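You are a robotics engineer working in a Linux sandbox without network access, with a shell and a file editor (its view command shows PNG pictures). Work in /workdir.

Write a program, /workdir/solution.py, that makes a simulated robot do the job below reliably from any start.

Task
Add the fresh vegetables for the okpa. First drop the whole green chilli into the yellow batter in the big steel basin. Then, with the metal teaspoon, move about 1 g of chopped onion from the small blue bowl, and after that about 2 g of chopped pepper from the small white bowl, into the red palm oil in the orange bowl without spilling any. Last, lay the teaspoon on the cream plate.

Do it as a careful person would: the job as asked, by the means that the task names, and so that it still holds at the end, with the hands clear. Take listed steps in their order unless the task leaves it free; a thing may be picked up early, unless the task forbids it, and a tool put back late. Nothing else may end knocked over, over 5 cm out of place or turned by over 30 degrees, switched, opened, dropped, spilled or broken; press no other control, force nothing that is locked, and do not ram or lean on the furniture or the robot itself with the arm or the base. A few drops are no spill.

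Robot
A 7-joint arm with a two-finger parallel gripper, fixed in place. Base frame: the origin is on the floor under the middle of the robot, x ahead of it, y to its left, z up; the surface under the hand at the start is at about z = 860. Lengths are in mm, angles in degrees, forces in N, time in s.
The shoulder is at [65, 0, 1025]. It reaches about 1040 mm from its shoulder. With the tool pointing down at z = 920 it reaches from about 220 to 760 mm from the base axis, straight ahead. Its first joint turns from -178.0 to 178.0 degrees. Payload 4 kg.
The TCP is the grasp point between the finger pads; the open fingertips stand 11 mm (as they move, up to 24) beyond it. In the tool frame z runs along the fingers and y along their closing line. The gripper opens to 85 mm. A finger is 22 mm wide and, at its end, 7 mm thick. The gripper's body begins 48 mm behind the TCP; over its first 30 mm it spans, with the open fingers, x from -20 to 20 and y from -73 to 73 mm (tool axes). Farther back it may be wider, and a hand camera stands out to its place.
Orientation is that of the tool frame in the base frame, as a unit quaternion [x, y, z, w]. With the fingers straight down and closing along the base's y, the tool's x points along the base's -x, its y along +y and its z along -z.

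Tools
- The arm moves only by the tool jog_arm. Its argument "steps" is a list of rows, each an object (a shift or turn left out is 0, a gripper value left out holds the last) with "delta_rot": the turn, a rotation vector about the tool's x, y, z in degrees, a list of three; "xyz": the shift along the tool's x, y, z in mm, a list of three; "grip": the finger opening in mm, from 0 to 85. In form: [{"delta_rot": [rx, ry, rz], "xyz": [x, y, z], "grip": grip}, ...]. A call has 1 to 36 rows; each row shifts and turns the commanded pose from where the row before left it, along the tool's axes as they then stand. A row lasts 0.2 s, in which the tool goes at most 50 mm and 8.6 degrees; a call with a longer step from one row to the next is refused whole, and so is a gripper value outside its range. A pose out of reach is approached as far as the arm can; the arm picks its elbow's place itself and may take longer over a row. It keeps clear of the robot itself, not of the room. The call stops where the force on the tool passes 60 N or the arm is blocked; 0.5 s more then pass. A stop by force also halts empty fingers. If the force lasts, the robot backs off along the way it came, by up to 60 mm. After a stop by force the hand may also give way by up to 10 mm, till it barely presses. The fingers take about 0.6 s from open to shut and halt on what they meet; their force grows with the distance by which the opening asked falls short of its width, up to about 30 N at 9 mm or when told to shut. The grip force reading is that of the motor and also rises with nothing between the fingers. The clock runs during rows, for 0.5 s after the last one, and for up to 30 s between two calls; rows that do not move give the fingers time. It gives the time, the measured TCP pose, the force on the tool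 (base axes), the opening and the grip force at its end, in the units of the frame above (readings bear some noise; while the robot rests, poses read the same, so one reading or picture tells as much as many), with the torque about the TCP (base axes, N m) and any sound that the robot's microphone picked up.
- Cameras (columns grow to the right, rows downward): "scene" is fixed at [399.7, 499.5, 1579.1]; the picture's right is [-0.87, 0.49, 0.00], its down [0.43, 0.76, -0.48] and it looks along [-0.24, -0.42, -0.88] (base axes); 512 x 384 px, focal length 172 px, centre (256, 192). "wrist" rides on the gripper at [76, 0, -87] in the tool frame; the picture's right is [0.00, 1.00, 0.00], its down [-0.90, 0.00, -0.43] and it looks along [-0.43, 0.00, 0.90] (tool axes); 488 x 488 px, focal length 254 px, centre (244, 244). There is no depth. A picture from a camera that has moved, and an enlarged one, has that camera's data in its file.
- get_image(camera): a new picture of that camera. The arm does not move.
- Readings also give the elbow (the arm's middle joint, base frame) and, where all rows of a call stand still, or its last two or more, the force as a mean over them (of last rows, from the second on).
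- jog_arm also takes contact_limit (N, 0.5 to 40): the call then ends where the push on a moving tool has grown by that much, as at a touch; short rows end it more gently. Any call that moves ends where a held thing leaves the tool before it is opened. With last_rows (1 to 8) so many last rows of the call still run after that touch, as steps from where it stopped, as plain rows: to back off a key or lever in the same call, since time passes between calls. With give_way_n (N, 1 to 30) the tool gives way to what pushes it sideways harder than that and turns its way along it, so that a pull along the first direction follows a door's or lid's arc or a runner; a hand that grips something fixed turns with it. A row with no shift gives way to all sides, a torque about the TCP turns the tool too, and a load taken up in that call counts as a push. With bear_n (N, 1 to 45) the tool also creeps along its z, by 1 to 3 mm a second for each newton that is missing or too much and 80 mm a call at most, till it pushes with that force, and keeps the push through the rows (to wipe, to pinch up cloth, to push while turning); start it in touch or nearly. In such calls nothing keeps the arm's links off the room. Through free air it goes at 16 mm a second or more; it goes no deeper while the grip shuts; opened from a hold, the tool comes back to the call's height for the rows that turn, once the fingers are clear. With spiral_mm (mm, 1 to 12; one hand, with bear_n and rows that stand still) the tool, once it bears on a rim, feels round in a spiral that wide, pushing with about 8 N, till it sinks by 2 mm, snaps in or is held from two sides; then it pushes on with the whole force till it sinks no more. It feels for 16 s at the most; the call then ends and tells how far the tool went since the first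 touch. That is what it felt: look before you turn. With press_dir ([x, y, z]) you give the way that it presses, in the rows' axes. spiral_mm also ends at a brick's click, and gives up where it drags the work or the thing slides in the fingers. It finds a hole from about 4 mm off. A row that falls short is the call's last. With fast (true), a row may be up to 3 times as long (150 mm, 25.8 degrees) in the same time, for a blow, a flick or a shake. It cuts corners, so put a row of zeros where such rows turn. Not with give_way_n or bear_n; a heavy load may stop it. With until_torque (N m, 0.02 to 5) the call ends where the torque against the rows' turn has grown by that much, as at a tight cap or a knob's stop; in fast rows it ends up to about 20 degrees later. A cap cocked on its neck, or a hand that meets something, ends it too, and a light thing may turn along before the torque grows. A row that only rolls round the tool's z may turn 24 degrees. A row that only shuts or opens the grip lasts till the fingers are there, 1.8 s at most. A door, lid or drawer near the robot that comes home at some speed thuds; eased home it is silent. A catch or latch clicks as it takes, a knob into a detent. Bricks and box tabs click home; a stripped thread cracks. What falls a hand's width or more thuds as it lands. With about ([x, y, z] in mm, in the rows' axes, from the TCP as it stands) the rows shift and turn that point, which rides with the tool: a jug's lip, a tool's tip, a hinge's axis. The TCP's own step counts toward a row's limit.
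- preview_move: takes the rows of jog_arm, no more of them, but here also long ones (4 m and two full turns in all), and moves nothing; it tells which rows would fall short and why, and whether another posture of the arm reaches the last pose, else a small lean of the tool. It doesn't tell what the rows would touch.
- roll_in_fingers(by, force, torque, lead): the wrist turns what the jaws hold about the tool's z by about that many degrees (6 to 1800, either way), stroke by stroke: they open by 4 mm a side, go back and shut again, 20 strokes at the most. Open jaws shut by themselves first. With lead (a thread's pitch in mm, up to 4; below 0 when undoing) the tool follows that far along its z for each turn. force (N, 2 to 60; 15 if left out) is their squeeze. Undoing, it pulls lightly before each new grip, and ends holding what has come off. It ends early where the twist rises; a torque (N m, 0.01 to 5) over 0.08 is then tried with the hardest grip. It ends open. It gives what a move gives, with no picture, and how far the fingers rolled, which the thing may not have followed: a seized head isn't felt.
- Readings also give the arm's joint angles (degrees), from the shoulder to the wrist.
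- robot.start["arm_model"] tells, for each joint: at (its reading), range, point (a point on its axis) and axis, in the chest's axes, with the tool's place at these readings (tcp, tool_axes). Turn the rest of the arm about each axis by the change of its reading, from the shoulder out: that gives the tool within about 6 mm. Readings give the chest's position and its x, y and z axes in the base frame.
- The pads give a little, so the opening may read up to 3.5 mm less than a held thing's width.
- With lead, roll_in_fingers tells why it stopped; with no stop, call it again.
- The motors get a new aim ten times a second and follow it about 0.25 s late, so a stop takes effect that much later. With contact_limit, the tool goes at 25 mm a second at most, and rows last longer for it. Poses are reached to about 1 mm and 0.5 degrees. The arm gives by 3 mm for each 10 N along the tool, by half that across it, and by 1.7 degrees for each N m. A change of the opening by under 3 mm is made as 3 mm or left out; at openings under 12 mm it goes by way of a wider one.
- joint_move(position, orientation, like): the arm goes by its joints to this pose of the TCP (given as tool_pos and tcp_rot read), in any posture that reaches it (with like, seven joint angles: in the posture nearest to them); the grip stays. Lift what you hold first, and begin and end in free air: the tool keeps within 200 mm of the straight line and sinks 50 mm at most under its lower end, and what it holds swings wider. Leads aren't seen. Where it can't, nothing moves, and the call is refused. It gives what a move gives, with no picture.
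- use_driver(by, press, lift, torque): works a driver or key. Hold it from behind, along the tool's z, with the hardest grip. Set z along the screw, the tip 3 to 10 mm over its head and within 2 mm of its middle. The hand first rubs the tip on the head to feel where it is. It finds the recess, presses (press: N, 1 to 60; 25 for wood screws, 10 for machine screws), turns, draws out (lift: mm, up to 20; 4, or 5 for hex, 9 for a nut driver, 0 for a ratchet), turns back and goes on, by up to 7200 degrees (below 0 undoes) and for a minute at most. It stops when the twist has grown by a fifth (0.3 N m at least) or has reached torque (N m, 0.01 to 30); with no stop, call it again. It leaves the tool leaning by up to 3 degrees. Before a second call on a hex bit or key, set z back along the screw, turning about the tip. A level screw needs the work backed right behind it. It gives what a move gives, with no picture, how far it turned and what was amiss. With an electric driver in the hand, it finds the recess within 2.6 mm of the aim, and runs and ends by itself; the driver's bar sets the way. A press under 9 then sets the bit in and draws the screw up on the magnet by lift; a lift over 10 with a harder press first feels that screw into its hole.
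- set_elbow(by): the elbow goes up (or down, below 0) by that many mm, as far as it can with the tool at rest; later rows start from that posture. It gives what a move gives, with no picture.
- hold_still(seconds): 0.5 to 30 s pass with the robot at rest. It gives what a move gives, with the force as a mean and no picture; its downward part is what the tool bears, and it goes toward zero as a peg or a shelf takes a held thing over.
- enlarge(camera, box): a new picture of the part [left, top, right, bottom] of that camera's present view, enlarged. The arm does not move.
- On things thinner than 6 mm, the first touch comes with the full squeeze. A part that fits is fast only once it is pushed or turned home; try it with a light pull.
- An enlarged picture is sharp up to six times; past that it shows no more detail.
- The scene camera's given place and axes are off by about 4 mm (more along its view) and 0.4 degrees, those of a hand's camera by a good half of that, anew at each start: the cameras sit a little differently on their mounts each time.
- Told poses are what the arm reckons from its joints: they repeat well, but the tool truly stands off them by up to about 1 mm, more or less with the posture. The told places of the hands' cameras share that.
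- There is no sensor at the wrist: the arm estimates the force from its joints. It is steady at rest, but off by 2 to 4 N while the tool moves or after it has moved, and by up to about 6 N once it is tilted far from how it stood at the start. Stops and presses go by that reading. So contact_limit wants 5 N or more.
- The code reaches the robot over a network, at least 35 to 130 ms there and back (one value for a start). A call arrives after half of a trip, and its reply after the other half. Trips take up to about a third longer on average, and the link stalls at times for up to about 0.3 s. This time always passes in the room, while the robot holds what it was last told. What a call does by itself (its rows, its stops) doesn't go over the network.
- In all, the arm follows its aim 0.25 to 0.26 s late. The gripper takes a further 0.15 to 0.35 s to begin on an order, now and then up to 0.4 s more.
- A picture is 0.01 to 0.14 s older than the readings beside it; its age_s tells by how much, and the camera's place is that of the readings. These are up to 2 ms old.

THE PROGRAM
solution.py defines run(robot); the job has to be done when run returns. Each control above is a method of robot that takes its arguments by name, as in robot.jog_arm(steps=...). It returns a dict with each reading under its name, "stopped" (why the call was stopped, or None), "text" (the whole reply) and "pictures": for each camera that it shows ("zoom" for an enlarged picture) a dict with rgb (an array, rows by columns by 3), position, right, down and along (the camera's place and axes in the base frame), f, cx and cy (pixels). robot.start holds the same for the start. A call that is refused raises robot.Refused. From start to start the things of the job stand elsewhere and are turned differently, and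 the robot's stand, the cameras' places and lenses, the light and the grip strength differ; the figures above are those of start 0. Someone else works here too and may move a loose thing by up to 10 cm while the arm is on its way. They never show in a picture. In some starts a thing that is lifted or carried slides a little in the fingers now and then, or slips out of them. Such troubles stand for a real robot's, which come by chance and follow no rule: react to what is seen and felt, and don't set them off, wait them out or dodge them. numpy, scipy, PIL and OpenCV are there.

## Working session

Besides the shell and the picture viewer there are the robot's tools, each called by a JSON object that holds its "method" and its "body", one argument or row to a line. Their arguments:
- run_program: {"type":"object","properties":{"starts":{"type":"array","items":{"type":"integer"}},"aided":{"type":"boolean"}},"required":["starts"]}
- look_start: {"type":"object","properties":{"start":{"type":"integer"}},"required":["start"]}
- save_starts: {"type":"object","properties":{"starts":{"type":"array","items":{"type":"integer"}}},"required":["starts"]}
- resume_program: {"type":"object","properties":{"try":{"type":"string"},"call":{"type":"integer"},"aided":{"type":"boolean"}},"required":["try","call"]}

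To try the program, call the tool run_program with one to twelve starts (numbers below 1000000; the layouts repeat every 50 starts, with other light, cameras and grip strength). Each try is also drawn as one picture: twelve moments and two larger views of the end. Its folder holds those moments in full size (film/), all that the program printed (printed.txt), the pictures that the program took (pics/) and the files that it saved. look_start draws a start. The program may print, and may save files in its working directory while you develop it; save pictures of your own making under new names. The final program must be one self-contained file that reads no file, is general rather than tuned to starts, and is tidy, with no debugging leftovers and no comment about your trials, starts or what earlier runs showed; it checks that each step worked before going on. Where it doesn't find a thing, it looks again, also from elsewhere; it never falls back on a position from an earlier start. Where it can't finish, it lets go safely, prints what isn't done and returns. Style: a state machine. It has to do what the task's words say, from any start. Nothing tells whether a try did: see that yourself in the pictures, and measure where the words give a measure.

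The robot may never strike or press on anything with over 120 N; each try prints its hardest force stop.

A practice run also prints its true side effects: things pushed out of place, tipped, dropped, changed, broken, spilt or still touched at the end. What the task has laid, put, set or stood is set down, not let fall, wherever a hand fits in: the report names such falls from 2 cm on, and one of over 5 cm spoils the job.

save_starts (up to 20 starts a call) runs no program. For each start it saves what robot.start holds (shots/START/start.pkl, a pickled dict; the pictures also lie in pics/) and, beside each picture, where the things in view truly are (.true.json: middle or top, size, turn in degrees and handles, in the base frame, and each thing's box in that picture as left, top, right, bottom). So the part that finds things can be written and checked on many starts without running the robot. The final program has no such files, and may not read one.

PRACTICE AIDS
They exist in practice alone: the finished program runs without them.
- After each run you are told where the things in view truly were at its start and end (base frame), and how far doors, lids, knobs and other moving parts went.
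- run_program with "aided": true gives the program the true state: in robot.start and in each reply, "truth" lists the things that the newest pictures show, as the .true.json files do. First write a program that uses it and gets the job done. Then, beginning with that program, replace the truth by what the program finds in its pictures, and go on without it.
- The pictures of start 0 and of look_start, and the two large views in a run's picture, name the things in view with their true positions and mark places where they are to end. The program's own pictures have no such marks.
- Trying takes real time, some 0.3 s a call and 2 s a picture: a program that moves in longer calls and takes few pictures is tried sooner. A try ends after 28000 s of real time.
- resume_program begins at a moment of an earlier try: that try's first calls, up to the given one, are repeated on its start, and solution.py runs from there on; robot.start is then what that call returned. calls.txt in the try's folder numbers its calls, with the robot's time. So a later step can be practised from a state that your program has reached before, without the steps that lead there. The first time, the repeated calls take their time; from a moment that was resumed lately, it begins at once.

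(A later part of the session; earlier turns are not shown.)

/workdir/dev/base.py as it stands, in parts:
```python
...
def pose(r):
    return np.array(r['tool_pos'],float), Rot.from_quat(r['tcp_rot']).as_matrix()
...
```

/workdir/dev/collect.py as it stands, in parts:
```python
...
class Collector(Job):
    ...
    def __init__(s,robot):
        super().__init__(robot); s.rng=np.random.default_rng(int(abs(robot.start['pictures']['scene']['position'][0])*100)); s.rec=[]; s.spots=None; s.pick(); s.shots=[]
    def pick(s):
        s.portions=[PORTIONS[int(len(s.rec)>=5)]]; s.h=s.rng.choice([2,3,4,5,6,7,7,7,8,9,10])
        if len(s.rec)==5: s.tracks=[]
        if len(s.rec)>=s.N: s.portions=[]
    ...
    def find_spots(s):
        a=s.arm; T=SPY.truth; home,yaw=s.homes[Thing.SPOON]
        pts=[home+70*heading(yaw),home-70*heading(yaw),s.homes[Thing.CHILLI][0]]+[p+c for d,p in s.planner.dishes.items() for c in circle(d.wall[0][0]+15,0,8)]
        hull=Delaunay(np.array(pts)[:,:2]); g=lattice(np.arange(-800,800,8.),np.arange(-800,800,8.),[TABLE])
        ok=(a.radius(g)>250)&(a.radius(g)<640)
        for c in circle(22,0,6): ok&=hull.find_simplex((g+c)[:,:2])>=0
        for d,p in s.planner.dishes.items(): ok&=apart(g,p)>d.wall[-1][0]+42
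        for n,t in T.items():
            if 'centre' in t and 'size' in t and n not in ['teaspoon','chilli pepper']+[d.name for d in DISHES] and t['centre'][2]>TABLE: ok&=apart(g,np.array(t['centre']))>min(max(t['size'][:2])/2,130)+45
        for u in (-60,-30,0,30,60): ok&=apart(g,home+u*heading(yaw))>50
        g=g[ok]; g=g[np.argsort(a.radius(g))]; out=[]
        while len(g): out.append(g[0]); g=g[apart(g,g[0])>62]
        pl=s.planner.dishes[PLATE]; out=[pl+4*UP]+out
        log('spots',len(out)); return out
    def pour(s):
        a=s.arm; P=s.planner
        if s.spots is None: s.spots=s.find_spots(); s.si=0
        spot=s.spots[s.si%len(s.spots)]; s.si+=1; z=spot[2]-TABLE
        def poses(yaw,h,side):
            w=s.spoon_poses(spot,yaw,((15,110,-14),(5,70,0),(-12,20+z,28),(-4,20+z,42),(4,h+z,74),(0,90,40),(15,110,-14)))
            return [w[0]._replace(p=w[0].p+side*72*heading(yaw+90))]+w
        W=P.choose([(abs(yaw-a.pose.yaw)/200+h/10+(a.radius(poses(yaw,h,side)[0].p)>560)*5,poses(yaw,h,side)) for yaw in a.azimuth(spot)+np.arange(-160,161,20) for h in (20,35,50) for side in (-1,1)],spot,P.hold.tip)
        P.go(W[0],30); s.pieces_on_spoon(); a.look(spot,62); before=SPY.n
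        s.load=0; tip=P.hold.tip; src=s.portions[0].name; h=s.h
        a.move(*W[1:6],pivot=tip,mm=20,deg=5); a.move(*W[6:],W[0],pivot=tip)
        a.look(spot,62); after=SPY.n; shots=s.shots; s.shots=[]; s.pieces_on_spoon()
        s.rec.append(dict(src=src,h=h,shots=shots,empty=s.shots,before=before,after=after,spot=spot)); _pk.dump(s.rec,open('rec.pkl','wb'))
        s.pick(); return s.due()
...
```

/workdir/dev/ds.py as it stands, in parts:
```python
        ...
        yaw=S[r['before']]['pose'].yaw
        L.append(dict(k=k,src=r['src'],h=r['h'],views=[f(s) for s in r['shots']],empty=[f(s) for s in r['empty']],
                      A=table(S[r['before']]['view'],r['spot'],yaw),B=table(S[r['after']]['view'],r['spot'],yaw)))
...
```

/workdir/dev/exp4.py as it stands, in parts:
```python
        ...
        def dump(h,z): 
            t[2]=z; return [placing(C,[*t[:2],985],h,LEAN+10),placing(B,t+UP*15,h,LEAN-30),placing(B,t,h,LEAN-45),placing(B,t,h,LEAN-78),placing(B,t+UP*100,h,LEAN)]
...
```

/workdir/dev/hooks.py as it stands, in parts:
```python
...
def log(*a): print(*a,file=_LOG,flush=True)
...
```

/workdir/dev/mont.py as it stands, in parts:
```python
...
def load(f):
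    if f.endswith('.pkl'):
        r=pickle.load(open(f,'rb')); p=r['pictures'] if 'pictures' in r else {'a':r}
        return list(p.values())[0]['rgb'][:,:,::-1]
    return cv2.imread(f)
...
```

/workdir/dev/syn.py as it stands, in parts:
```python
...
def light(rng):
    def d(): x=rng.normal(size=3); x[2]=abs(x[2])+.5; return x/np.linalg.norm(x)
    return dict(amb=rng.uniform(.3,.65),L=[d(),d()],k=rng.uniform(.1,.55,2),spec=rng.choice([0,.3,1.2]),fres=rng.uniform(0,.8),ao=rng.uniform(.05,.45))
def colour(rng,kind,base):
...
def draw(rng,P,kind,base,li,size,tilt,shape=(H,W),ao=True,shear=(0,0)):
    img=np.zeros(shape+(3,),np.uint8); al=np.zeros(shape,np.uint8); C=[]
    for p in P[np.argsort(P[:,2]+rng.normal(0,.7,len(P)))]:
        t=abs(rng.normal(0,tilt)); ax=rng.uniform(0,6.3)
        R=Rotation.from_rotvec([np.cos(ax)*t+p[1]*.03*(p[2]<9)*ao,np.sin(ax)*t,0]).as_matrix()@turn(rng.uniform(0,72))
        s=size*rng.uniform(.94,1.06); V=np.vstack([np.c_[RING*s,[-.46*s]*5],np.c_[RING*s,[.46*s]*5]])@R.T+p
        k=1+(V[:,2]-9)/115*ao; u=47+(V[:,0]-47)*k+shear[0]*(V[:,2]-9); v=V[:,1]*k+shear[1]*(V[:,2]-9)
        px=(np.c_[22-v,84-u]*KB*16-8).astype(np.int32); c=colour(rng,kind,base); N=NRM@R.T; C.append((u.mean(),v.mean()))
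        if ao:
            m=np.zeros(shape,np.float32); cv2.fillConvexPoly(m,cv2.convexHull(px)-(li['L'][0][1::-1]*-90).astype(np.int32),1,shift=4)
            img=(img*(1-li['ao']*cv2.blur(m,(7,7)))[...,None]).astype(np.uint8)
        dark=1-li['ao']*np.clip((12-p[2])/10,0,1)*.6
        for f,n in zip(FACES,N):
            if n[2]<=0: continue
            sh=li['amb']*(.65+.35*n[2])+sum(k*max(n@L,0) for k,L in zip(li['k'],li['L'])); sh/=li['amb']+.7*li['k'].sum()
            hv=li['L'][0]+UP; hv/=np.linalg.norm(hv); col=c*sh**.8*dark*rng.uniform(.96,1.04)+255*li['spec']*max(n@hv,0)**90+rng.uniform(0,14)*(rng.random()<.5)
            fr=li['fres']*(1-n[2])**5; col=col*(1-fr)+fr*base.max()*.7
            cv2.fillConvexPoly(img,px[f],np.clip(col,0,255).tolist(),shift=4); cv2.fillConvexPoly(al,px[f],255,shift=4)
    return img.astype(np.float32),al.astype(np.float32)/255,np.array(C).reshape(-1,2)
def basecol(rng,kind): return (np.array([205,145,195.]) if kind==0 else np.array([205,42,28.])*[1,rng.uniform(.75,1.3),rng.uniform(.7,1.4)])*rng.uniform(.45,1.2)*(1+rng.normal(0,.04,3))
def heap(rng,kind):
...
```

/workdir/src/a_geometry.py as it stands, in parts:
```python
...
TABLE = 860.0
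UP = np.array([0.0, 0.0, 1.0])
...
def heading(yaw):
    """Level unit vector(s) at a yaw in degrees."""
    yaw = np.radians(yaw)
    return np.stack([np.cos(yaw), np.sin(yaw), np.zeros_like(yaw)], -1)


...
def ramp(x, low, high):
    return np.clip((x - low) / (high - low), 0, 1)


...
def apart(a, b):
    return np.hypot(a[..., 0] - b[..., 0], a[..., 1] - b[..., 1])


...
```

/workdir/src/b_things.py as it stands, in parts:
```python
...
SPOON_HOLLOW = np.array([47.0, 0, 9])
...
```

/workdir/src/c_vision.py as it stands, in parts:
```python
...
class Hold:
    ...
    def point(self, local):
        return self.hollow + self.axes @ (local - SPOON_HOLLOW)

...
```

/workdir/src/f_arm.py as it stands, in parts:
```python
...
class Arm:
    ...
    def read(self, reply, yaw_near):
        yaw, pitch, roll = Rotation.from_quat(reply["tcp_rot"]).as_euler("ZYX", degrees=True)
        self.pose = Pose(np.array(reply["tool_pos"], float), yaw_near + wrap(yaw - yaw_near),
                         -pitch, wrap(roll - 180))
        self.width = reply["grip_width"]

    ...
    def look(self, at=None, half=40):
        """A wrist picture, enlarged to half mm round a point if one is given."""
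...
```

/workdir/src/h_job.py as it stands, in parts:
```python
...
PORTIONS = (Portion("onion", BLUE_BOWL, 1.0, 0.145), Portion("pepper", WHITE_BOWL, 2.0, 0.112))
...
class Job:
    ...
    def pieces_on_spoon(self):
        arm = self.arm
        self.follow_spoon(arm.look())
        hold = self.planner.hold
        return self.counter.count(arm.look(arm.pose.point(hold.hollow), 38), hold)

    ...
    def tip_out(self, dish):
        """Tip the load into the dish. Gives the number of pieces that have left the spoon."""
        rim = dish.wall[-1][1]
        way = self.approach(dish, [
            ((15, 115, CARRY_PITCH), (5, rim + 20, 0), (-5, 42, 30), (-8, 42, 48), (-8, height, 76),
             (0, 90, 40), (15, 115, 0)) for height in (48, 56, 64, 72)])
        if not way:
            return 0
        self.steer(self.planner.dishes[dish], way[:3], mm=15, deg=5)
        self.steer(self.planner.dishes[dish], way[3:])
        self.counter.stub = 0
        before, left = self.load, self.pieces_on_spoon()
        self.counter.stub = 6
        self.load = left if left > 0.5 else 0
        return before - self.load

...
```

View /workdir/dev/m.png

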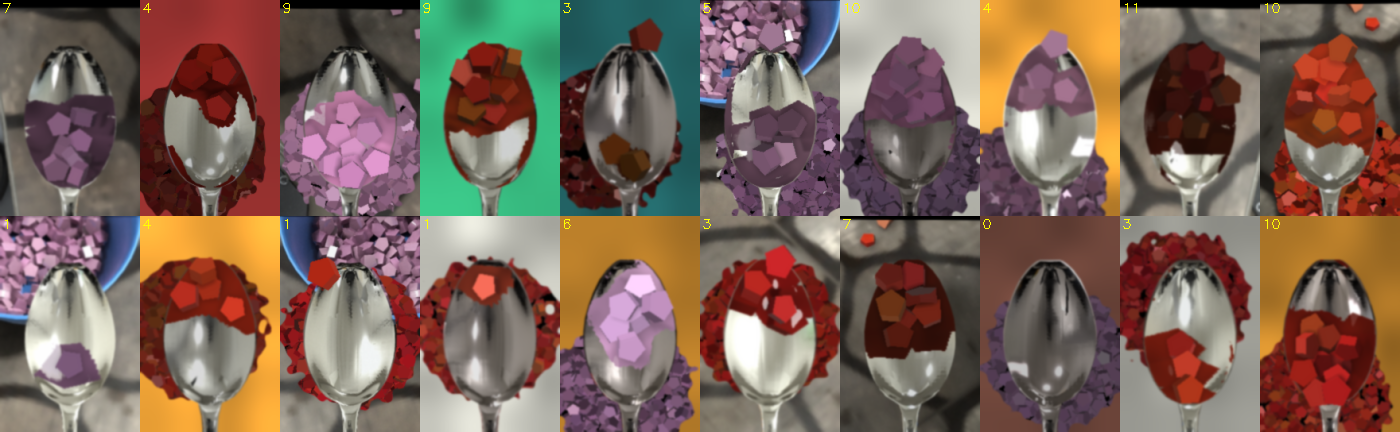

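```bash
cd /workdir && sed -i 's/amb=rng.uniform(.3,.65)/amb=rng.uniform(.2,.55)/; s/k=rng.uniform(.1,.55,2)/k=rng.uniform(.15,.6,2)/; s/col=c\*sh\*\*.8\*dark/col=c*sh**.9*dark/; s/rng.uniform(.45,1.2)\*(1+/rng.uniform(.55,1.25)*(1+/' dev/syn.py
(OMP_NUM_THREADS=1 OPENBLAS_NUM_THREADS=1 nohup python dev/syn.py 16000 1 >/dev/null 2>data/e1 &) ; (OMP_NUM_THREADS=1 OPENBLAS_NUM_THREADS=1 nohup python dev/syn.py 16000 2 >/dev/null 2>data/e2 &)
cat > dev/net.py <<'E'
exec(open('/workdir/dev/load.py').read())
from numpy.lib.stride_tricks import as_strided
f32=np.float32
# crop: 2 px/mm, u 81..21 (120 rows), v 20..-20 (80 cols)
CU,CV=np.meshgrid(81-(np.arange(120)+.5)/2,20-(np.arange(80)+.5)/2,indexing='ij')
MASK=ramp(np.minimum(np.hypot((CU-48)/25.5,CV/17.5),np.hypot((CU-70)/9.5,CV/13)),1.06,.98).astype(f32)
def features(rgb):
    x=np.log(rgb.astype(f32)+12); r,g,b=cv2.split(x); l=.6*r+.2*g+.2*b
    return np.dstack([np.tanh(7*(l-cv2.GaussianBlur(l,(0,0),2.5))),1.5*(l-np.average(l,weights=MASK)),1.5*(r-g),2*(b-g)])*MASK[...,None]
LAYERS=((5,4,12,2),(3,12,20,2),(3,20,20,1),(3,20,20,2),(3,20,20,1),(3,20,16,1),(1,16,1,1))
def init(rng):
    P=[]
    for k,a,b,s in LAYERS: P+=[(rng.normal(size=(k*k*a,b))*np.sqrt(2/(k*k*a))*(.3 if b==1 else .5 if a==b and s==1 else 1)).astype(f32),np.zeros(b,f32)]
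    return P
def cols(x,k,s):
    p=k//2; x=np.pad(x,((0,0),(p,p),(p,p),(0,0))); n,h,w,c=x.shape; oh,ow=(h-k)//s+1,(w-k)//s+1; t=x.strides
    return as_strided(x,(n,oh,ow,k,k*c),(t[0],t[1]*s,t[2]*s,t[1],t[3])).reshape(n*oh*ow,k*k*c),(n,oh,ow)
def forward(P,x,tape=None):
    for i,(k,a,b,s) in enumerate(LAYERS):
        c,sh=cols(x,k,s); y=(c@P[2*i]+P[2*i+1]).reshape(*sh,b)
        if b>1: y=np.maximum(y,0)
        if tape is not None: tape.append((c,x.shape,y>0))
        x=x+y if a==b and s==1 else y
    return x[...,0]/8
def backward(P,tape,g):
    G=[None]*len(P); g=(g/8)[...,None].astype(f32)
    for i in range(len(LAYERS)-1,-1,-1):
        k,a,b,s=LAYERS[i]; c,xs,m=tape[i]; gy=g*m if b>1 else g; gf=gy.reshape(-1,b)
        G[2*i]=c.T@gf; G[2*i+1]=gf.sum(0)
        if i==0: break
        if s==1: gx=(cols(gy,k,1)[0]@P[2*i].reshape(k,k,a,b)[::-1,::-1].transpose(0,1,3,2).reshape(-1,a)).reshape(xs)
        else:
            n,oh,ow,_=gy.shape; gx=np.zeros((n,xs[1]+2,xs[2]+2,a),f32); Wk=P[2*i].reshape(k,k,a,b)
            for u in range(k):
                for v in range(k): gx[:,u:u+oh*s:s,v:v+ow*s:s]+=(gf@Wk[u,v].T).reshape(n,oh,ow,a)
            gx=gx[:,1:-1,1:-1]
        g=gx+g if a==b and s==1 else gx
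    return G
OU,OV=81-(np.arange(15)*8+.5)/2,20-(np.arange(10)*8+.5)/2
def density(C):
    D=np.zeros((15,10),f32)
    for u,v in C:
        d=np.outer(np.exp(-(OU-u)**2/11),np.exp(-(OV-v)**2/11)); D+=d/d.sum()
    return D
def augment(rng,im,C=None,amount=1.):
    """im: stored crop at 2 px/mm (136 x 88)"""
    if rng is None: return features(im[6:126,4:84]),C
    a=np.radians(rng.normal(0,2)*amount); sc=1+rng.normal(0,.02)*amount; fl=rng.choice([-1,1]); sh=rng.normal(0,(.7,1))*amount*2
    A=sc*np.array([[np.cos(a)*fl,-np.sin(a)],[np.sin(a)*fl,np.cos(a)]]); t=np.array([39.5,67.5])+sh-A@np.array([43.5,73.5])
    x=cv2.warpAffine(im,np.c_[A,t],(80,120),flags=cv2.INTER_CUBIC,borderMode=cv2.BORDER_REPLICATE).astype(f32)
    x=255*(x/255)**f32(np.exp(rng.normal(0,.08)))*np.exp(rng.normal(0,.15)+rng.normal(0,.04,3)).astype(f32)
    if rng.random()<.3: x=cv2.GaussianBlur(x,(0,0),rng.uniform(.3,.7))
    x=np.clip(x+rng.standard_normal(x.shape,f32)*f32(rng.uniform(0,2.2)),0,255)
    if C is not None and len(C):
        p=np.c_[(22-C[:,1])*2-.5,(84-C[:,0])*2-.5]@A.T+t; C=np.c_[81-(p[:,1]+.5)/2,20-(p[:,0]+.5)/2]
    return features(x),C
class Adam:
    def __init__(s,P): s.m=[0*p for p in P]; s.v=[0*p for p in P]; s.t=0
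    def step(s,P,G,lr,wd=.02):
        s.t+=1; nr=np.sqrt(sum((g*g).sum() for g in G)); s.avg=nr if s.t==1 else .98*s.avg+.02*min(nr,2*s.avg); c=f32(min(1,2*s.avg/nr))
        for p,g,m,v in zip(P,G,s.m,s.v):
            g=g*c; m*=.9; m+=.1*g; v*=.995; v+=.005*g*g; p-=lr*((m/(1-.9**s.t))/(np.sqrt(v/(1-.995**s.t))+1e-8)+wd*p*(p.ndim>1))
def synthetic():
    S=[(np.load(f,mmap_mode='r'),pickle.load(open(f[:-3]+'pkl','rb'))) for f in sorted(glob.glob('/workdir/data/syn*.npy'))]
    def draw(rng):
        X,L=S[rng.integers(len(S))]; i=rng.integers(len(L)); return augment(rng,np.array(X[i]),L[i])
    return draw
def huber(e,d=1.): return np.clip(e,-d,d)
if __name__=='__main__':
    rng=np.random.default_rng(0); P=init(rng); opt=Adam(P); draw=synthetic(); N=int(sys.argv[1]); B=24; t0=time.time(); E=[]
    for it in range(N):
        S=[draw(rng) for _ in range(B)]; x=np.stack([s[0] for s in S]); D=np.stack([density(s[1]) for s in S]); tape=[]
        y=forward(P,x,tape); e=(y-D).sum((1,2)); E.append(((e*e).mean(),((y-D)**2).sum((1,2)).mean()))
        opt.step(P,backward(P,tape,(y-D)+.02*huber(e)[:,None,None]),3e-3*min(1,it/300+.01)*(.02+.98*(1-it/N)))
        if (it+1)%max(N//20,1)==0: print(it,'%.0fs'%(time.time()-t0),np.sqrt(np.mean(E,0)).round(3),flush=True); E=[]; pickle.dump(P,open('data/pre.net','wb'))
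E
python - <<'E'
import re
p='/workdir/dev/collect.py'; s=open(p).read()
s=s.replace("N=12","N=14")
s=s.replace("s.portions=[PORTIONS[int(len(s.rec)>=5)]]; s.h=s.rng.choice([2,3,4,5,6,7,7,7,8,9,10])","k=int(len(s.rec)>=6); s.portions=[PORTIONS[k]]; s.h=s.rng.integers(*((6,17),(4,14))[k])")
s=s.replace("if len(s.rec)==5: s.tracks=[]","if len(s.rec)==6: s.tracks=[]")
s=s.replace("g=g[apart(g,g[0])>62]","g=g[apart(g,g[0])>72]")
s=s.replace("out=[pl+4*UP]+out","out=out[::2]+out[1::2]")
s=s.replace("((15,110,-14),(5,70,0),(-12,20+z,28),(-4,20+z,42),(4,h+z,74),(0,90,40),(15,110,-14)))","((0,110,-14),(-15,70,0),(-24,20+z,28),(-24,20+z,42),(-24,h+z,74),(-20,90,40),(0,110,-14)))\n            w[3]=w[3]._replace(p=w[3].p-16*heading(yaw+90)); w[4]=w[4]._replace(p=w[4].p+20*heading(yaw+90))")
s=s.replace("side*72*","side*78*")
s=s.replace("a.look(spot,62)","a.look(spot,68)")
s=s.replace("s.shots=[]; s.pieces_on_spoon()\n        s.rec.append(dict(src=src,","s.shots=[]\n        if len(s.rec)%5==0: s.pieces_on_spoon()\n        s.rec.append(dict(last=W[5].point(tip)[2]-TABLE,src=src,")
open(p,'w').write(s)
p='/workdir/src/h_job.py'; s=open(p).read()
s=s.replace("arm.look(arm.pose.point(hold.hollow), 38)","arm.look(arm.pose.point(hold.point(SPOON_HOLLOW + (4, 0, 0))), 38)")
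s=s.replace("(5, rim + 20, 0), (-5, 42, 30), (-8, 42, 48), (-8, height, 76),\n             (0, 90, 40), (15, 115, 0))","(5, rim + 20, 0), (-15, 42, 30), (-20, 40, 48), (-20, height, 76),\n             (-10, 90, 40), (15, 115, 0))")
open(p,'w').write(s)
E
sed -i "s/L.append(dict(k=k,/L.append(dict(k=k,last=r.get('last'),/" dev/ds.py
dev/build.sh dev/hooks.py dev/trace.py dev/collect.py
(nohup bash -c 'while [ ! -f data/syn1.pkl -o ! -f data/syn2.pkl ]; do sleep 5; done; OMP_NUM_THREADS=1 OPENBLAS_NUM_THREADS=1 nice python dev/net.py 50000' > data/pre.log 2>&1 &); sleep 20; cat data/e1
```

```text
1306 solution.py
```

```bash
cd /workdir && cat > dev/t9.py <<'E'
__name__='x'; exec(open('/workdir/dev/net.py').read())
rng=np.random.default_rng(0); P=init(rng); X=np.load('data/syn1.npy',mmap_mode='r')
t=time.time(); S=[augment(rng,np.array(X[i]),np.array([[50.,3]])) for i in range(24)]; x=np.stack([s[0] for s in S]); D=np.stack([density(s[1]) for s in S]); t1=time.time()
tape=[]; y=forward(P,x,tape); G=backward(P,tape,y-D); print(x.dtype,y.shape,sum(p.size for p in P),t1-t,time.time()-t1,S[0][1],x.std((0,1,2)))
for i in (0,2,4,6,8,12):
    d=G[i]/np.linalg.norm(G[i])*1e-3; L=[]
    for sg in (1,-1): Q=list(P); Q[i]=P[i]+sg*d; L.append(.5*((forward(Q,x)-D).astype(float)**2).sum())
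    print(i,(L[0]-L[1])/2e-3,np.linalg.norm(G[i]))
print((X[:,60,40].sum(1)>0).sum())
E
OMP_NUM_THREADS=1 python dev/t9.py
```

```text
float32 (24, 15, 10) 17165 0.05265927314758301 0.09343099594116211 [[52.20963232 -3.49101586]] [0.4694884  0.52485883 0.633947   0.37607574]
0 3.251481996184191 3.2488089
2 4.3129565460651165 4.306366
4 4.792364286508866 4.7897573
6 6.542899645792133 6.5207562
8 4.422788702763469 4.4326015
12 14.396372052949857 14.396378
1301
```

{"method": "run_program", "body": {
  "starts": [6,7,8,9,10,11,12,13],
  "aided": true
}}

```text
start 6: the program ran to its end; ended at 460 s after 548 calls; force stops 0; side effects: spilled 3 ml, and the words allow no drop; something was spilt; picture: runs/029_start6/film.png
truly, at the start (base frame, mm): chilli pepper middle [427.0, 582.0, 866.0], turned 98.0 degrees; steel basin middle [672.0, 491.0, 910.0], turned -45.0 degrees; teaspoon middle [209.0, 272.0, 867.0], turned 121.0 degrees; blue bowl middle [249.0, 546.0, 884.0], turned -128.0 degrees; orange bowl middle [594.0, 184.0, 893.0], turned -45.0 degrees; white bowl middle [438.0, 296.0, 884.0], turned 138.0 degrees; cream plate middle [698.0, -82.0, 879.0], turned 138.0 degrees
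truly, at the end (base frame, mm): steel basin middle [672.0, 491.0, 910.0], turned -45.0 degrees; teaspoon middle [210.0, 272.0, 867.0], turned 121.0 degrees; blue bowl middle [246.0, 548.0, 884.0], turned -127.0 degrees; orange bowl middle [594.0, 184.0, 893.0], turned -45.0 degrees; white bowl middle [438.0, 296.0, 884.0], turned 138.0 degrees; cream plate middle [698.0, -82.0, 879.0], turned 138.0 degrees; wooden stirring stick middle [35.0, 573.0, 866.0], turned -45.0 degrees
truly, parts that move: top counter drawer slides from 0 (shut) to 475 (open) mm: 0 at the start, 0 to 0 on the way, 0 at the end
SCOOP: the arm fell short of its aim
SCOOP: no clear way was found
SCOOP: no clear way was found
SCOOP: no clear way was found
SCOOP: no clear way was found
SCOOP: no clear way was found
SCOOP: no clear way was found
SCOOP: no clear way was found
SCOOP: no clear way was found
SCOOP: no clear way was found
SCOOP: no clear way was found
SCOOP: no clear way was found
SCOOP: no clear way was found
SCOOP: no clear way was found
SCOOP: no clear way was found
SCOOP: no clear way was found
SCOOP: no clear way was found
6 False

start 7: the program ran to its end; ended at 541 s after 361 calls; force stops 0; side effects: spilled 6 ml or g; spilled 6 ml, and the words allow no drop; something was spilt; picture: runs/029_start7/film.png
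truly, at the start (base frame, mm): chilli pepper middle [328.0, 604.0, 866.0], turned 77.0 degrees; steel basin middle [707.0, 526.0, 910.0], turned -45.0 degrees; teaspoon middle [277.0, 242.0, 867.0], turned 142.0 degrees; blue bowl middle [310.0, 419.0, 884.0], turned 97.0 degrees; orange bowl middle [559.0, 122.0, 893.0], turned 39.0 degrees; white bowl middle [482.0, 331.0, 884.0], turned -117.0 degrees; cream plate middle [738.0, -17.0, 879.0], turned -42.0 degrees
truly, at the end (base frame, mm): steel basin middle [707.0, 526.0, 910.0], turned -45.0 degrees; teaspoon middle [737.0, -15.0, 876.0], turned -64.0 degrees; blue bowl middle [309.0, 419.0, 884.0], turned 98.0 degrees; orange bowl middle [559.0, 122.0, 893.0], turned 39.0 degrees; white bowl middle [482.0, 331.0, 884.0], turned -118.0 degrees; cream plate middle [738.0, -17.0, 879.0], turned -42.0 degrees; kettle lid middle [925.0, 203.0, 1004.0], turned 116.0 degrees; aluminium kettle middle [907.0, 240.0, 986.0], turned 116.0 degrees
truly, parts that move: top counter drawer slides from 0 (shut) to 475 (open) mm: 0 at the start, 0 to 0 on the way, 0 at the end; second counter drawer slides from 0 (shut) to 475 (open) mm: 0 at the start, 0 to 0 on the way, 0 at the end; blender speed dial turns from 0 (shut) to 80 (open) degrees: 0 at the start, 0 to 0 on the way, 0 at the end
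14 True

start 8: the program ran to its end; ended at 442 s after 285 calls; force stops 0; side effects: spilled 6 ml or g; spilled 6 ml, and the words allow no drop; something was spilt; picture: runs/029_start8/film.png
truly, at the start (base frame, mm): chilli pepper middle [162.0, 528.0, 866.0], turned 125.0 degrees; steel basin middle [579.0, 657.0, 910.0], turned -40.0 degrees; teaspoon middle [237.0, 288.0, 867.0], turned -43.0 degrees; blue bowl middle [283.0, 469.0, 884.0], turned -121.0 degrees; orange bowl middle [559.0, 219.0, 893.0], turned -45.0 degrees; white bowl middle [408.0, 322.0, 884.0], turned 149.0 degrees; cream plate middle [660.0, -36.0, 879.0], turned -141.0 degrees
truly, at the end (base frame, mm): steel basin middle [579.0, 657.0, 910.0], turned -40.0 degrees; teaspoon middle [238.0, 287.0, 867.0], turned -43.0 degrees; blue bowl middle [282.0, 468.0, 884.0], turned -122.0 degrees; orange bowl middle [559.0, 219.0, 893.0], turned -45.0 degrees; white bowl middle [408.0, 321.0, 884.0], turned 148.0 degrees; cream plate middle [660.0, -36.0, 879.0], turned -141.0 degrees; wooden stirring stick middle [0.0, 608.0, 866.0], turned -45.0 degrees
POUR: no clear way was found
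SCOOP: no clear way was found
SCOOP: no clear way was found
SCOOP: no clear way was found
SCOOP: no clear way was found
SCOOP: no clear way was found
SCOOP: no clear way was found
SCOOP: no clear way was found
SCOOP: no clear way was found
SCOOP: no clear way was found
SCOOP: no clear way was found
SCOOP: no clear way was found
SCOOP: no clear way was found
SCOOP: no clear way was found
SCOOP: no clear way was found
SCOOP: no clear way was found
SCOOP: no clear way was found
10 False

start 9: the program ran to its end; ended at 604 s after 432 calls; force stops 0; side effects: spilled 7 ml or g; spilled 7 ml, and the words allow no drop; something was spilt; picture: runs/029_start9/film.png
truly, at the start (base frame, mm): chilli pepper middle [253.0, 620.0, 866.0], turned 111.0 degrees; steel basin middle [601.0, 561.0, 910.0], turned -45.0 degrees; teaspoon middle [313.0, 298.0, 867.0], turned -28.0 degrees; blue bowl middle [143.0, 386.0, 884.0], turned -114.0 degrees; orange bowl middle [523.0, 255.0, 893.0], turned -45.0 degrees; white bowl middle [328.0, 475.0, 884.0], turned -103.0 degrees; cream plate middle [644.0, -20.0, 879.0], turned 39.0 degrees
truly, at the end (base frame, mm): steel basin middle [601.0, 561.0, 910.0], turned -45.0 degrees; teaspoon middle [643.0, -18.0, 876.0], turned -51.0 degrees; blue bowl middle [142.0, 387.0, 884.0], turned -114.0 degrees; orange bowl middle [523.0, 255.0, 893.0], turned -45.0 degrees; white bowl middle [331.0, 472.0, 884.0], turned -101.0 degrees; cream plate middle [644.0, -20.0, 879.0], turned 39.0 degrees; kettle lid middle [819.0, 238.0, 1004.0], turned 116.0 degrees; aluminium kettle middle [801.0, 275.0, 986.0], turned 116.0 degrees; pink spoon middle [789.0, -194.0, 867.0], turned -45.0 degrees
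PICK_SPOON: the fingers missed the teaspoon's handle
14 True

start 10: the program ran to its end; ended at 269 s after 320 calls; force stops 0; side effects: spilled 2 ml, and the words allow no drop; something was spilt; picture: runs/029_start10/film.png
truly, at the start (base frame, mm): chilli pepper middle [193.0, 629.0, 866.0], turned -51.0 degrees; steel basin middle [672.0, 561.0, 910.0], turned -45.0 degrees; teaspoon middle [315.0, 257.0, 867.0], turned 177.0 degrees; blue bowl middle [327.0, 516.0, 884.0], turned -57.0 degrees; orange bowl middle [594.0, 255.0, 893.0], turned -45.0 degrees; white bowl middle [468.0, 374.0, 884.0], turned 38.0 degrees; cream plate middle [655.0, -8.0, 879.0], turned 37.0 degrees
truly, at the end (base frame, mm): steel basin middle [672.0, 561.0, 910.0], turned -45.0 degrees; teaspoon middle [316.0, 256.0, 867.0], turned 178.0 degrees; blue bowl middle [327.0, 516.0, 884.0], turned -57.0 degrees; orange bowl middle [594.0, 255.0, 893.0], turned -45.0 degrees; white bowl middle [468.0, 374.0, 884.0], turned 38.0 degrees; cream plate middle [655.0, -8.0, 879.0], turned 37.0 degrees
truly, parts that move: top counter drawer slides from 0 (shut) to 475 (open) mm: 0 at the start, 0 to 0 on the way, 0 at the end; second counter drawer slides from 0 (shut) to 475 (open) mm: 0 at the start, 0 to 0 on the way, 0 at the end; left counter cupboard door turns from 0 (shut) to 108 (open) degrees: 0 at the start, 0 to 0 on the way, 0 at the end
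PICK_SPOON: stopped in row 5: the held thing left the tool; the commanded pose is now the measured one
PICK_SPOON: stopped in row 6: the held thing left the tool; the commanded pose is now the measured one
SCOOP: no clear way was found
SCOOP: no clear way was found
SCOOP: no clear way was found
SCOOP: no clear way was found
SCOOP: no clear way was found
SCOOP: no clear way was found
SCOOP: no clear way was found
SCOOP: no clear way was found
SCOOP: no clear way was found
SCOOP: no clear way was found
SCOOP: no clear way was found
SCOOP: no clear way was found
SCOOP: no clear way was found
SCOOP: no clear way was found
SCOOP: no clear way was found
2 False

start 11: the program ran to its end; ended at 196 s after 127 calls; force stops 0; side effects: spilled 1 ml, and the words allow no drop; picture: runs/029_start11/film.png
truly, at the start (base frame, mm): chilli pepper middle [199.0, 688.0, 866.0], turned 149.0 degrees; steel basin middle [674.0, 635.0, 910.0], turned -37.0 degrees; teaspoon middle [359.0, 178.0, 867.0], turned -29.0 degrees; blue bowl middle [244.0, 316.0, 884.0], turned 58.0 degrees; orange bowl middle [594.0, 255.0, 893.0], turned -45.0 degrees; white bowl middle [393.0, 423.0, 884.0], turned -76.0 degrees; cream plate middle [663.0, -30.0, 879.0], turned 104.0 degrees
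truly, at the end (base frame, mm): steel basin middle [674.0, 635.0, 910.0], turned -37.0 degrees; teaspoon middle [360.0, 177.0, 867.0], turned -29.0 degrees; blue bowl middle [243.0, 317.0, 884.0], turned 60.0 degrees; orange bowl middle [594.0, 255.0, 893.0], turned -45.0 degrees; white bowl middle [393.0, 423.0, 884.0], turned -76.0 degrees; cream plate middle [663.0, -30.0, 879.0], turned 104.0 degrees
POUR: no clear way was found
POUR: no clear way was found
POUR: no clear way was found
POUR: no clear way was found
POUR: no clear way was found
POUR: no clear way was found
POUR: no clear way was found
POUR: no clear way was found
POUR: no clear way was found
POUR: no clear way was found
POUR: no clear way was found
POUR: no clear way was found
POUR: no clear way was found
POUR: no clear way was found
POUR: no clear way was found
POUR: no clear way was found
POUR: no clear way was found
1 False

start 12: the program ran to its end; ended at 586 s after 399 calls; force stops 0; side effects: spilled 7 ml or g; spilled 7 ml, and the words allow no drop; something was spilt; picture: runs/029_start12/film.png
truly, at the start (base frame, mm): chilli pepper middle [137.0, 652.0, 866.0], turned 42.0 degrees; steel basin middle [595.0, 690.0, 910.0], turned 125.0 degrees; teaspoon middle [208.0, 332.0, 867.0], turned -129.0 degrees; blue bowl middle [311.0, 520.0, 884.0], turned 44.0 degrees; orange bowl middle [523.0, 255.0, 893.0], turned -45.0 degrees; white bowl middle [396.0, 396.0, 884.0], turned -45.0 degrees; cream plate middle [595.0, -29.0, 879.0], turned -75.0 degrees
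truly, at the end (base frame, mm): steel basin middle [595.0, 690.0, 910.0], turned 125.0 degrees; teaspoon middle [594.0, -29.0, 878.0], turned 97.0 degrees; blue bowl middle [313.0, 516.0, 884.0], turned 40.0 degrees; orange bowl middle [523.0, 255.0, 893.0], turned -45.0 degrees; white bowl middle [396.0, 395.0, 884.0], turned -45.0 degrees; cream plate middle [595.0, -30.0, 879.0], turned -76.0 degrees; pink spoon middle [789.0, -195.0, 867.0], turned -45.0 degrees; kettle lid middle [819.0, 238.0, 1004.0], turned 116.0 degrees
truly, parts that move: top counter drawer slides from 0 (shut) to 475 (open) mm: 0 at the start, 0 to 0 on the way, 0 at the end; second counter drawer slides from 0 (shut) to 475 (open) mm: 0 at the start, 0 to 0 on the way, 0 at the end
PICK_SPOON: the teaspoon is no longer under the fingers
14 True

start 13: the program ran to its end; ended at 195 s after 122 calls; force stops 0; side effects: teaspoon was let fall 4 cm into its place; picture: runs/029_start13/film.png
truly, at the start (base frame, mm): chilli pepper middle [526.0, 239.0, 866.0], turned -165.0 degrees; steel basin middle [870.0, -20.0, 910.0], turned 167.0 degrees; teaspoon middle [291.0, -212.0, 867.0], turned 1.0 degrees; blue bowl middle [336.0, -5.0, 884.0], turned -80.0 degrees; orange bowl middle [500.0, -290.0, 893.0], turned -90.0 degrees; white bowl middle [512.0, -115.0, 884.0], turned 88.0 degrees; cream plate middle [384.0, -553.0, 879.0], turned -31.0 degrees
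truly, at the end (base frame, mm): steel basin middle [870.0, -20.0, 910.0], turned 167.0 degrees; teaspoon middle [294.0, -46.0, 909.0], turned 49.0 degrees; blue bowl middle [336.0, -5.0, 884.0], turned -80.0 degrees; orange bowl middle [500.0, -290.0, 893.0], turned -90.0 degrees; white bowl middle [512.0, -115.0, 884.0], turned 88.0 degrees; cream plate middle [384.0, -553.0, 879.0], turned -31.0 degrees
truly, parts that move: top counter drawer slides from 0 (shut) to 475 (open) mm: 0 at the start, 0 to 0 on the way, 0 at the end; left counter cupboard door turns from 0 (shut) to 108 (open) degrees: 0 at the start, 0 to 0 on the way, 0 at the end
SCOOP: stopped in row 8: the held thing left the tool; the commanded pose is now the measured one
PICK_SPOON: the teaspoon was not found
0 False
```

```bash
cd /workdir; cat data/pre.log; python dev/ds.py runs/029*; ls data
```

```text
2499 143s [1.854 0.623]
4999 291s [1.238 0.488]
7499 419s [1.108 0.456]
9999 549s [1.054 0.441]
12499 672s [1.017 0.433]
14999 788s [0.995 0.424]
17499 908s [0.956 0.417]
19999 1032s [0.948 0.412]
22499 1148s [0.922 0.406]
24999 1260s [0.897 0.401]
27499 1377s [0.898 0.398]
29999 1492s [0.88  0.392]
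027_start1.pkl
027_start2.pkl
027_start3.pkl
029_start10.pkl
029_start11.pkl
029_start12.pkl
029_start6.pkl
029_start7.pkl
e1
e2
pre.log
pre.net
syn1.npy
syn1.pkl
syn2.npy
syn2.pklTraceback (most recent call last):
  File "/workdir/dev/ds.py", line 18, in <module>
    yaw=S[r['before']]['pose'].yaw
        ~^^^^^^^^^^^^^
KeyError: 213
```

```bash
cd /workdir; for s in 6 8 10 11; do echo == $s; f=runs/029_start$s/log.txt; n=$(grep -n "^RECOVER" $f | tail -16 | head -1 | cut -d: -f1); head -$n $f | grep -v "picture\|preview" | tail -7 | cut -c1-100; head -$n $f | tail -40 | grep -c "preview short"; done; echo == 13;  sed -n '/PICK_SPOON/,/RECOVER/p' runs/029_start13/log.txt | head -18 | cut -c1-100; grep -B3 -A1 "w 0.0 stopped" runs/029_start10/log.txt | cut -c1-90
```

```text
== 6
    rim white bowl 0.93 [ 0.6 -0.9]
  #249 t377.5 rows 8 [457 240 982] 107 -11 0 F [ 0  1 -2] w 6.7  ['out of reach, approached as far a
RECOVER load 0 {}
  #251 t380.7 rows 4 [ 457  240 1013] 107 -10 0 F [ 1  1 -1] w 6.7  
  #252 t383.2 rows 9 [ 457  241 1040] 107 31 0 F [ 1 -2 -1] w 6.4  
SCOOP load 0 {}
RECOVER load 0 {}
17
== 8
  #257 t394.4 rows 3 [475 326 955] -177 -1 0 F [0 1 2] w 6.8  
    fit_hold #258 [ 49   0  12 -10   0   4] q0.57 depth 21 | err [-3  0  8] pitch -8/13
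    fit_hold #258 [ 50   1   4 -13  -1  -1] q0.63 depth 16 | err [-2  0  2] pitch -11/13
    rim white bowl 0.80 [0.1 0.9]
  #259 t397.2 rows 3 [470 324 988] -177 -12 0 F [ 0  2 -1] w 6.8  
SCOOP load 0 {}
RECOVER load 0 {}
0
== 10
  #140 t190.8 rows 5 [327 257 976] 177 11 0 F [-2  0 -1] w 20.0  
  #141 t191.8 rows 2 [327 257 916] 177 11 0 F [0 0 1] w 20.0  
    fit_spoon r0 q0.70 err [-0.3  0.6 -7. ] tilt 0
  #143 t193.7 rows 1 [328 256 887] 177 11 0 F [-1 -1  1] w 20.0  
  #144 t195.2 rows 2 [328 256 887] 177 11 0 F [-1 -1  1] w 7.2  
  #145 t196.8 rows 7 [327 256 974] 177 11 0 F [ 0  0 -2] w 0.0 stopped in row 6: the held thing left
RECOVER load 0 {}
0
== 11
  #82 t126.8 rows 10 [262 264 985] 110 7 0 F [-2  1 -2] w 6.8  
    fit_hold #83 [54  0 11 -6  0 -6] q0.56 depth 18 | err [-1  0  2] pitch -14/15
    fit_hold #83 [54  0 11 -6  0 -6] q0.56 depth 18 | err [-1  0  2] pitch -14/15
RECOVER load 1.0 {}
  #86 t131.7 rows 4 [ 262  264 1016] 109 8 0 F [-2  1 -1] w 6.8  
  #87 t132.7 rows 2 [ 263  263 1040] 109 8 0 F [-1  0 -2] w 6.8  
RECOVER load 1.0 {}
0
== 13
PICK_SPOON load 0 {}
  #41 t59.0 rows 2 [ 856  -20 1018] -1 29 0 F [2 1 2] w 20.0  
  #43 t64.3 rows 23 [ 238 -214 1171] 1 11 0 F [0 1 1] w 20.0  
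  #44 picture
    fit_spoon r-2 q0.76 err [ 0.6 -0.4 -7. ] tilt 0
  #46 t66.8 rows 5 [ 279 -212  976] 1 11 0 F [-1  0  1] w 20.0  
  #47 t67.8 rows 2 [ 280 -213  917] 0 12 0 F [2 2 0] w 20.0  
  #48 picture
    fit_spoon r-2 q0.65 err [ 0.8 -1.3 -7. ] tilt 0
  #49 t69.9 rows 1 [ 279 -214  886] 1 12 0 F [ 0 -1  3] w 20.0  
  #50 t71.3 rows 2 [ 279 -214  886] 1 11 0 F [ 0 -1  3] w 6.7  
  #51 t73.3 rows 7 [ 280 -213 1007] 1 12 0 F [ 1  0 -2] w 6.7  
  #52 picture
    fit_hold #52 [54  0 28 12  0  0] q0.74 depth 17 | err [ 1  1 -1] pitch -0/1
SCOOP load 0 {}
  #54 t76.4 rows 8 [289 -58 988] 49 12 0 F [1 0 1] w 0.0 stopped in row 8: the held thing left the t
RECOVER load 0 {}
PICK_SPOON load 0 {}
    fit_spoon r1 q0.68 err [-0.9  0.2 -7. ] tilt 0
  #49 t71.2 rows 1 [326 257 886] 177 11 0 F [-2  0  1] w 20.0  
  #50 t72.6 rows 2 [326 257 886] 177 11 0 F [-2 -1  2] w 6.8  
  #51 t73.9 rows 7 [326 257 954] 177 11 0 F [-1 -2  0] w 0.0 stopped in row 5: the held th
RECOVER load 0 {}
--
    fit_spoon r0 q0.70 err [-0.3  0.6 -7. ] tilt 0
  #143 t193.7 rows 1 [328 256 887] 177 11 0 F [-1 -1  1] w 20.0  
  #144 t195.2 rows 2 [328 256 887] 177 11 0 F [-1 -1  1] w 7.2  
  #145 t196.8 rows 7 [327 256 974] 177 11 0 F [ 0  0 -2] w 0.0 stopped in row 6: the held 
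RECOVER load 0 {}
```

```bash
cd /workdir; ls; ls src dev data runs | head -120; wc -l src/*.py dev/*.py; tail -5 data/pre.log; ps aux | grep python | head
```

```text
data
dev
pics
runs
shots
solution.py
src
start0
data:
027_start1.pkl
027_start2.pkl
027_start3.pkl
029_start10.pkl
029_start11.pkl
029_start12.pkl
029_start6.pkl
029_start7.pkl
e1
e2
pre.log
pre.net
syn1.npy
syn1.pkl
syn2.npy
syn2.pkl

dev:
base.py
build.sh
c1.py
c2.py
c3.py
cnt.py
collect.py
ds.py
e5.py
exp1.py
exp2.py
exp3.py
exp4.py
g1.py
h1.py
h10.py
h11.py
h2.py
h3.py
h4.py
h5.py
h6.py
h7.py
h8.py
h9.py
hooks.py
kin.py
lab.py
lib.py
load.py
m.png
m2.png
mont.py
mv.py
net.py
ov0.png
ov1.png
ov2.png
overview.py
p1.py
p2.py
p3.py
p4.py
p5.py
p6.py
rect.py
res1.py
syn.py
t1.py
t2.py
t3.py
t4.py
t5.py
t6.py
t7.py
t8.py
t9.py
tall.py
trace.py
v1.py
v2.py
v3.py

runs:
002_start1
004_start0
005_start0
006_start0
007_start0
008_start0
009_start0
010_start0
011_start0
011_start4
011_start9
012_start0
012_start4
012_start9
013_start0
013_start1
013_start2
013_start3
013_start5
013_start6
013_start7
013_start8
014_start0
014_start1
014_start4
014_start5
014_start6
015_start0
016_start2
017_start2
017_start3
017_start7
017_start9
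018_start2
018_start3
019_start1
019_start13
    95 src/a_geometry.py
    46 src/b_things.py
   312 src/c_vision.py
     7 src/d_counter.py
   225 src/f_arm.py
   111 src/g_finder.py
   402 src/h_job.py
    56 dev/base.py
    17 dev/c1.py
    48 dev/c2.py
    13 dev/c3.py
    59 dev/cnt.py
    49 dev/collect.py
    21 dev/ds.py
    18 dev/e5.py
    26 dev/exp1.py
    22 dev/exp2.py
    47 dev/exp3.py
    42 dev/exp4.py
    19 dev/g1.py
    20 dev/h1.py
     9 dev/h10.py
    16 dev/h11.py
    21 dev/h2.py
    11 dev/h3.py
     7 dev/h4.py
    40 dev/h5.py
    30 dev/h6.py
    18 dev/h7.py
    16 dev/h8.py
    26 dev/h9.py
    31 dev/hooks.py
    15 dev/kin.py
    12 dev/lab.py
   124 dev/lib.py
    31 dev/load.py
    15 dev/mont.py
    13 dev/mv.py
    75 dev/net.py
    15 dev/overview.py
     8 dev/p1.py
    16 dev/p2.py
    22 dev/p3.py
    18 dev/p4.py
    11 dev/p5.py
    29 dev/p6.py
    15 dev/rect.py
    15 dev/res1.py
    87 dev/syn.py
    15 dev/t1.py
     6 dev/t2.py
    12 dev/t3.py
    11 dev/t4.py
    11 dev/t5.py
    22 dev/t6.py
     8 dev/t7.py
    25 dev/t8.py
     9 dev/t9.py
    11 dev/tall.py
    28 dev/trace.py
     6 dev/v1.py
     3 dev/v2.py
     3 dev/v3.py
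  2571 total
19999 1032s [0.948 0.412]
22499 1148s [0.922 0.406]
24999 1260s [0.897 0.401]
27499 1377s [0.898 0.398]
29999 1492s [0.88  0.392]
agent     6098  0.0  0.0   4320  2676 ?        S    23:03   0:00 grep python
```

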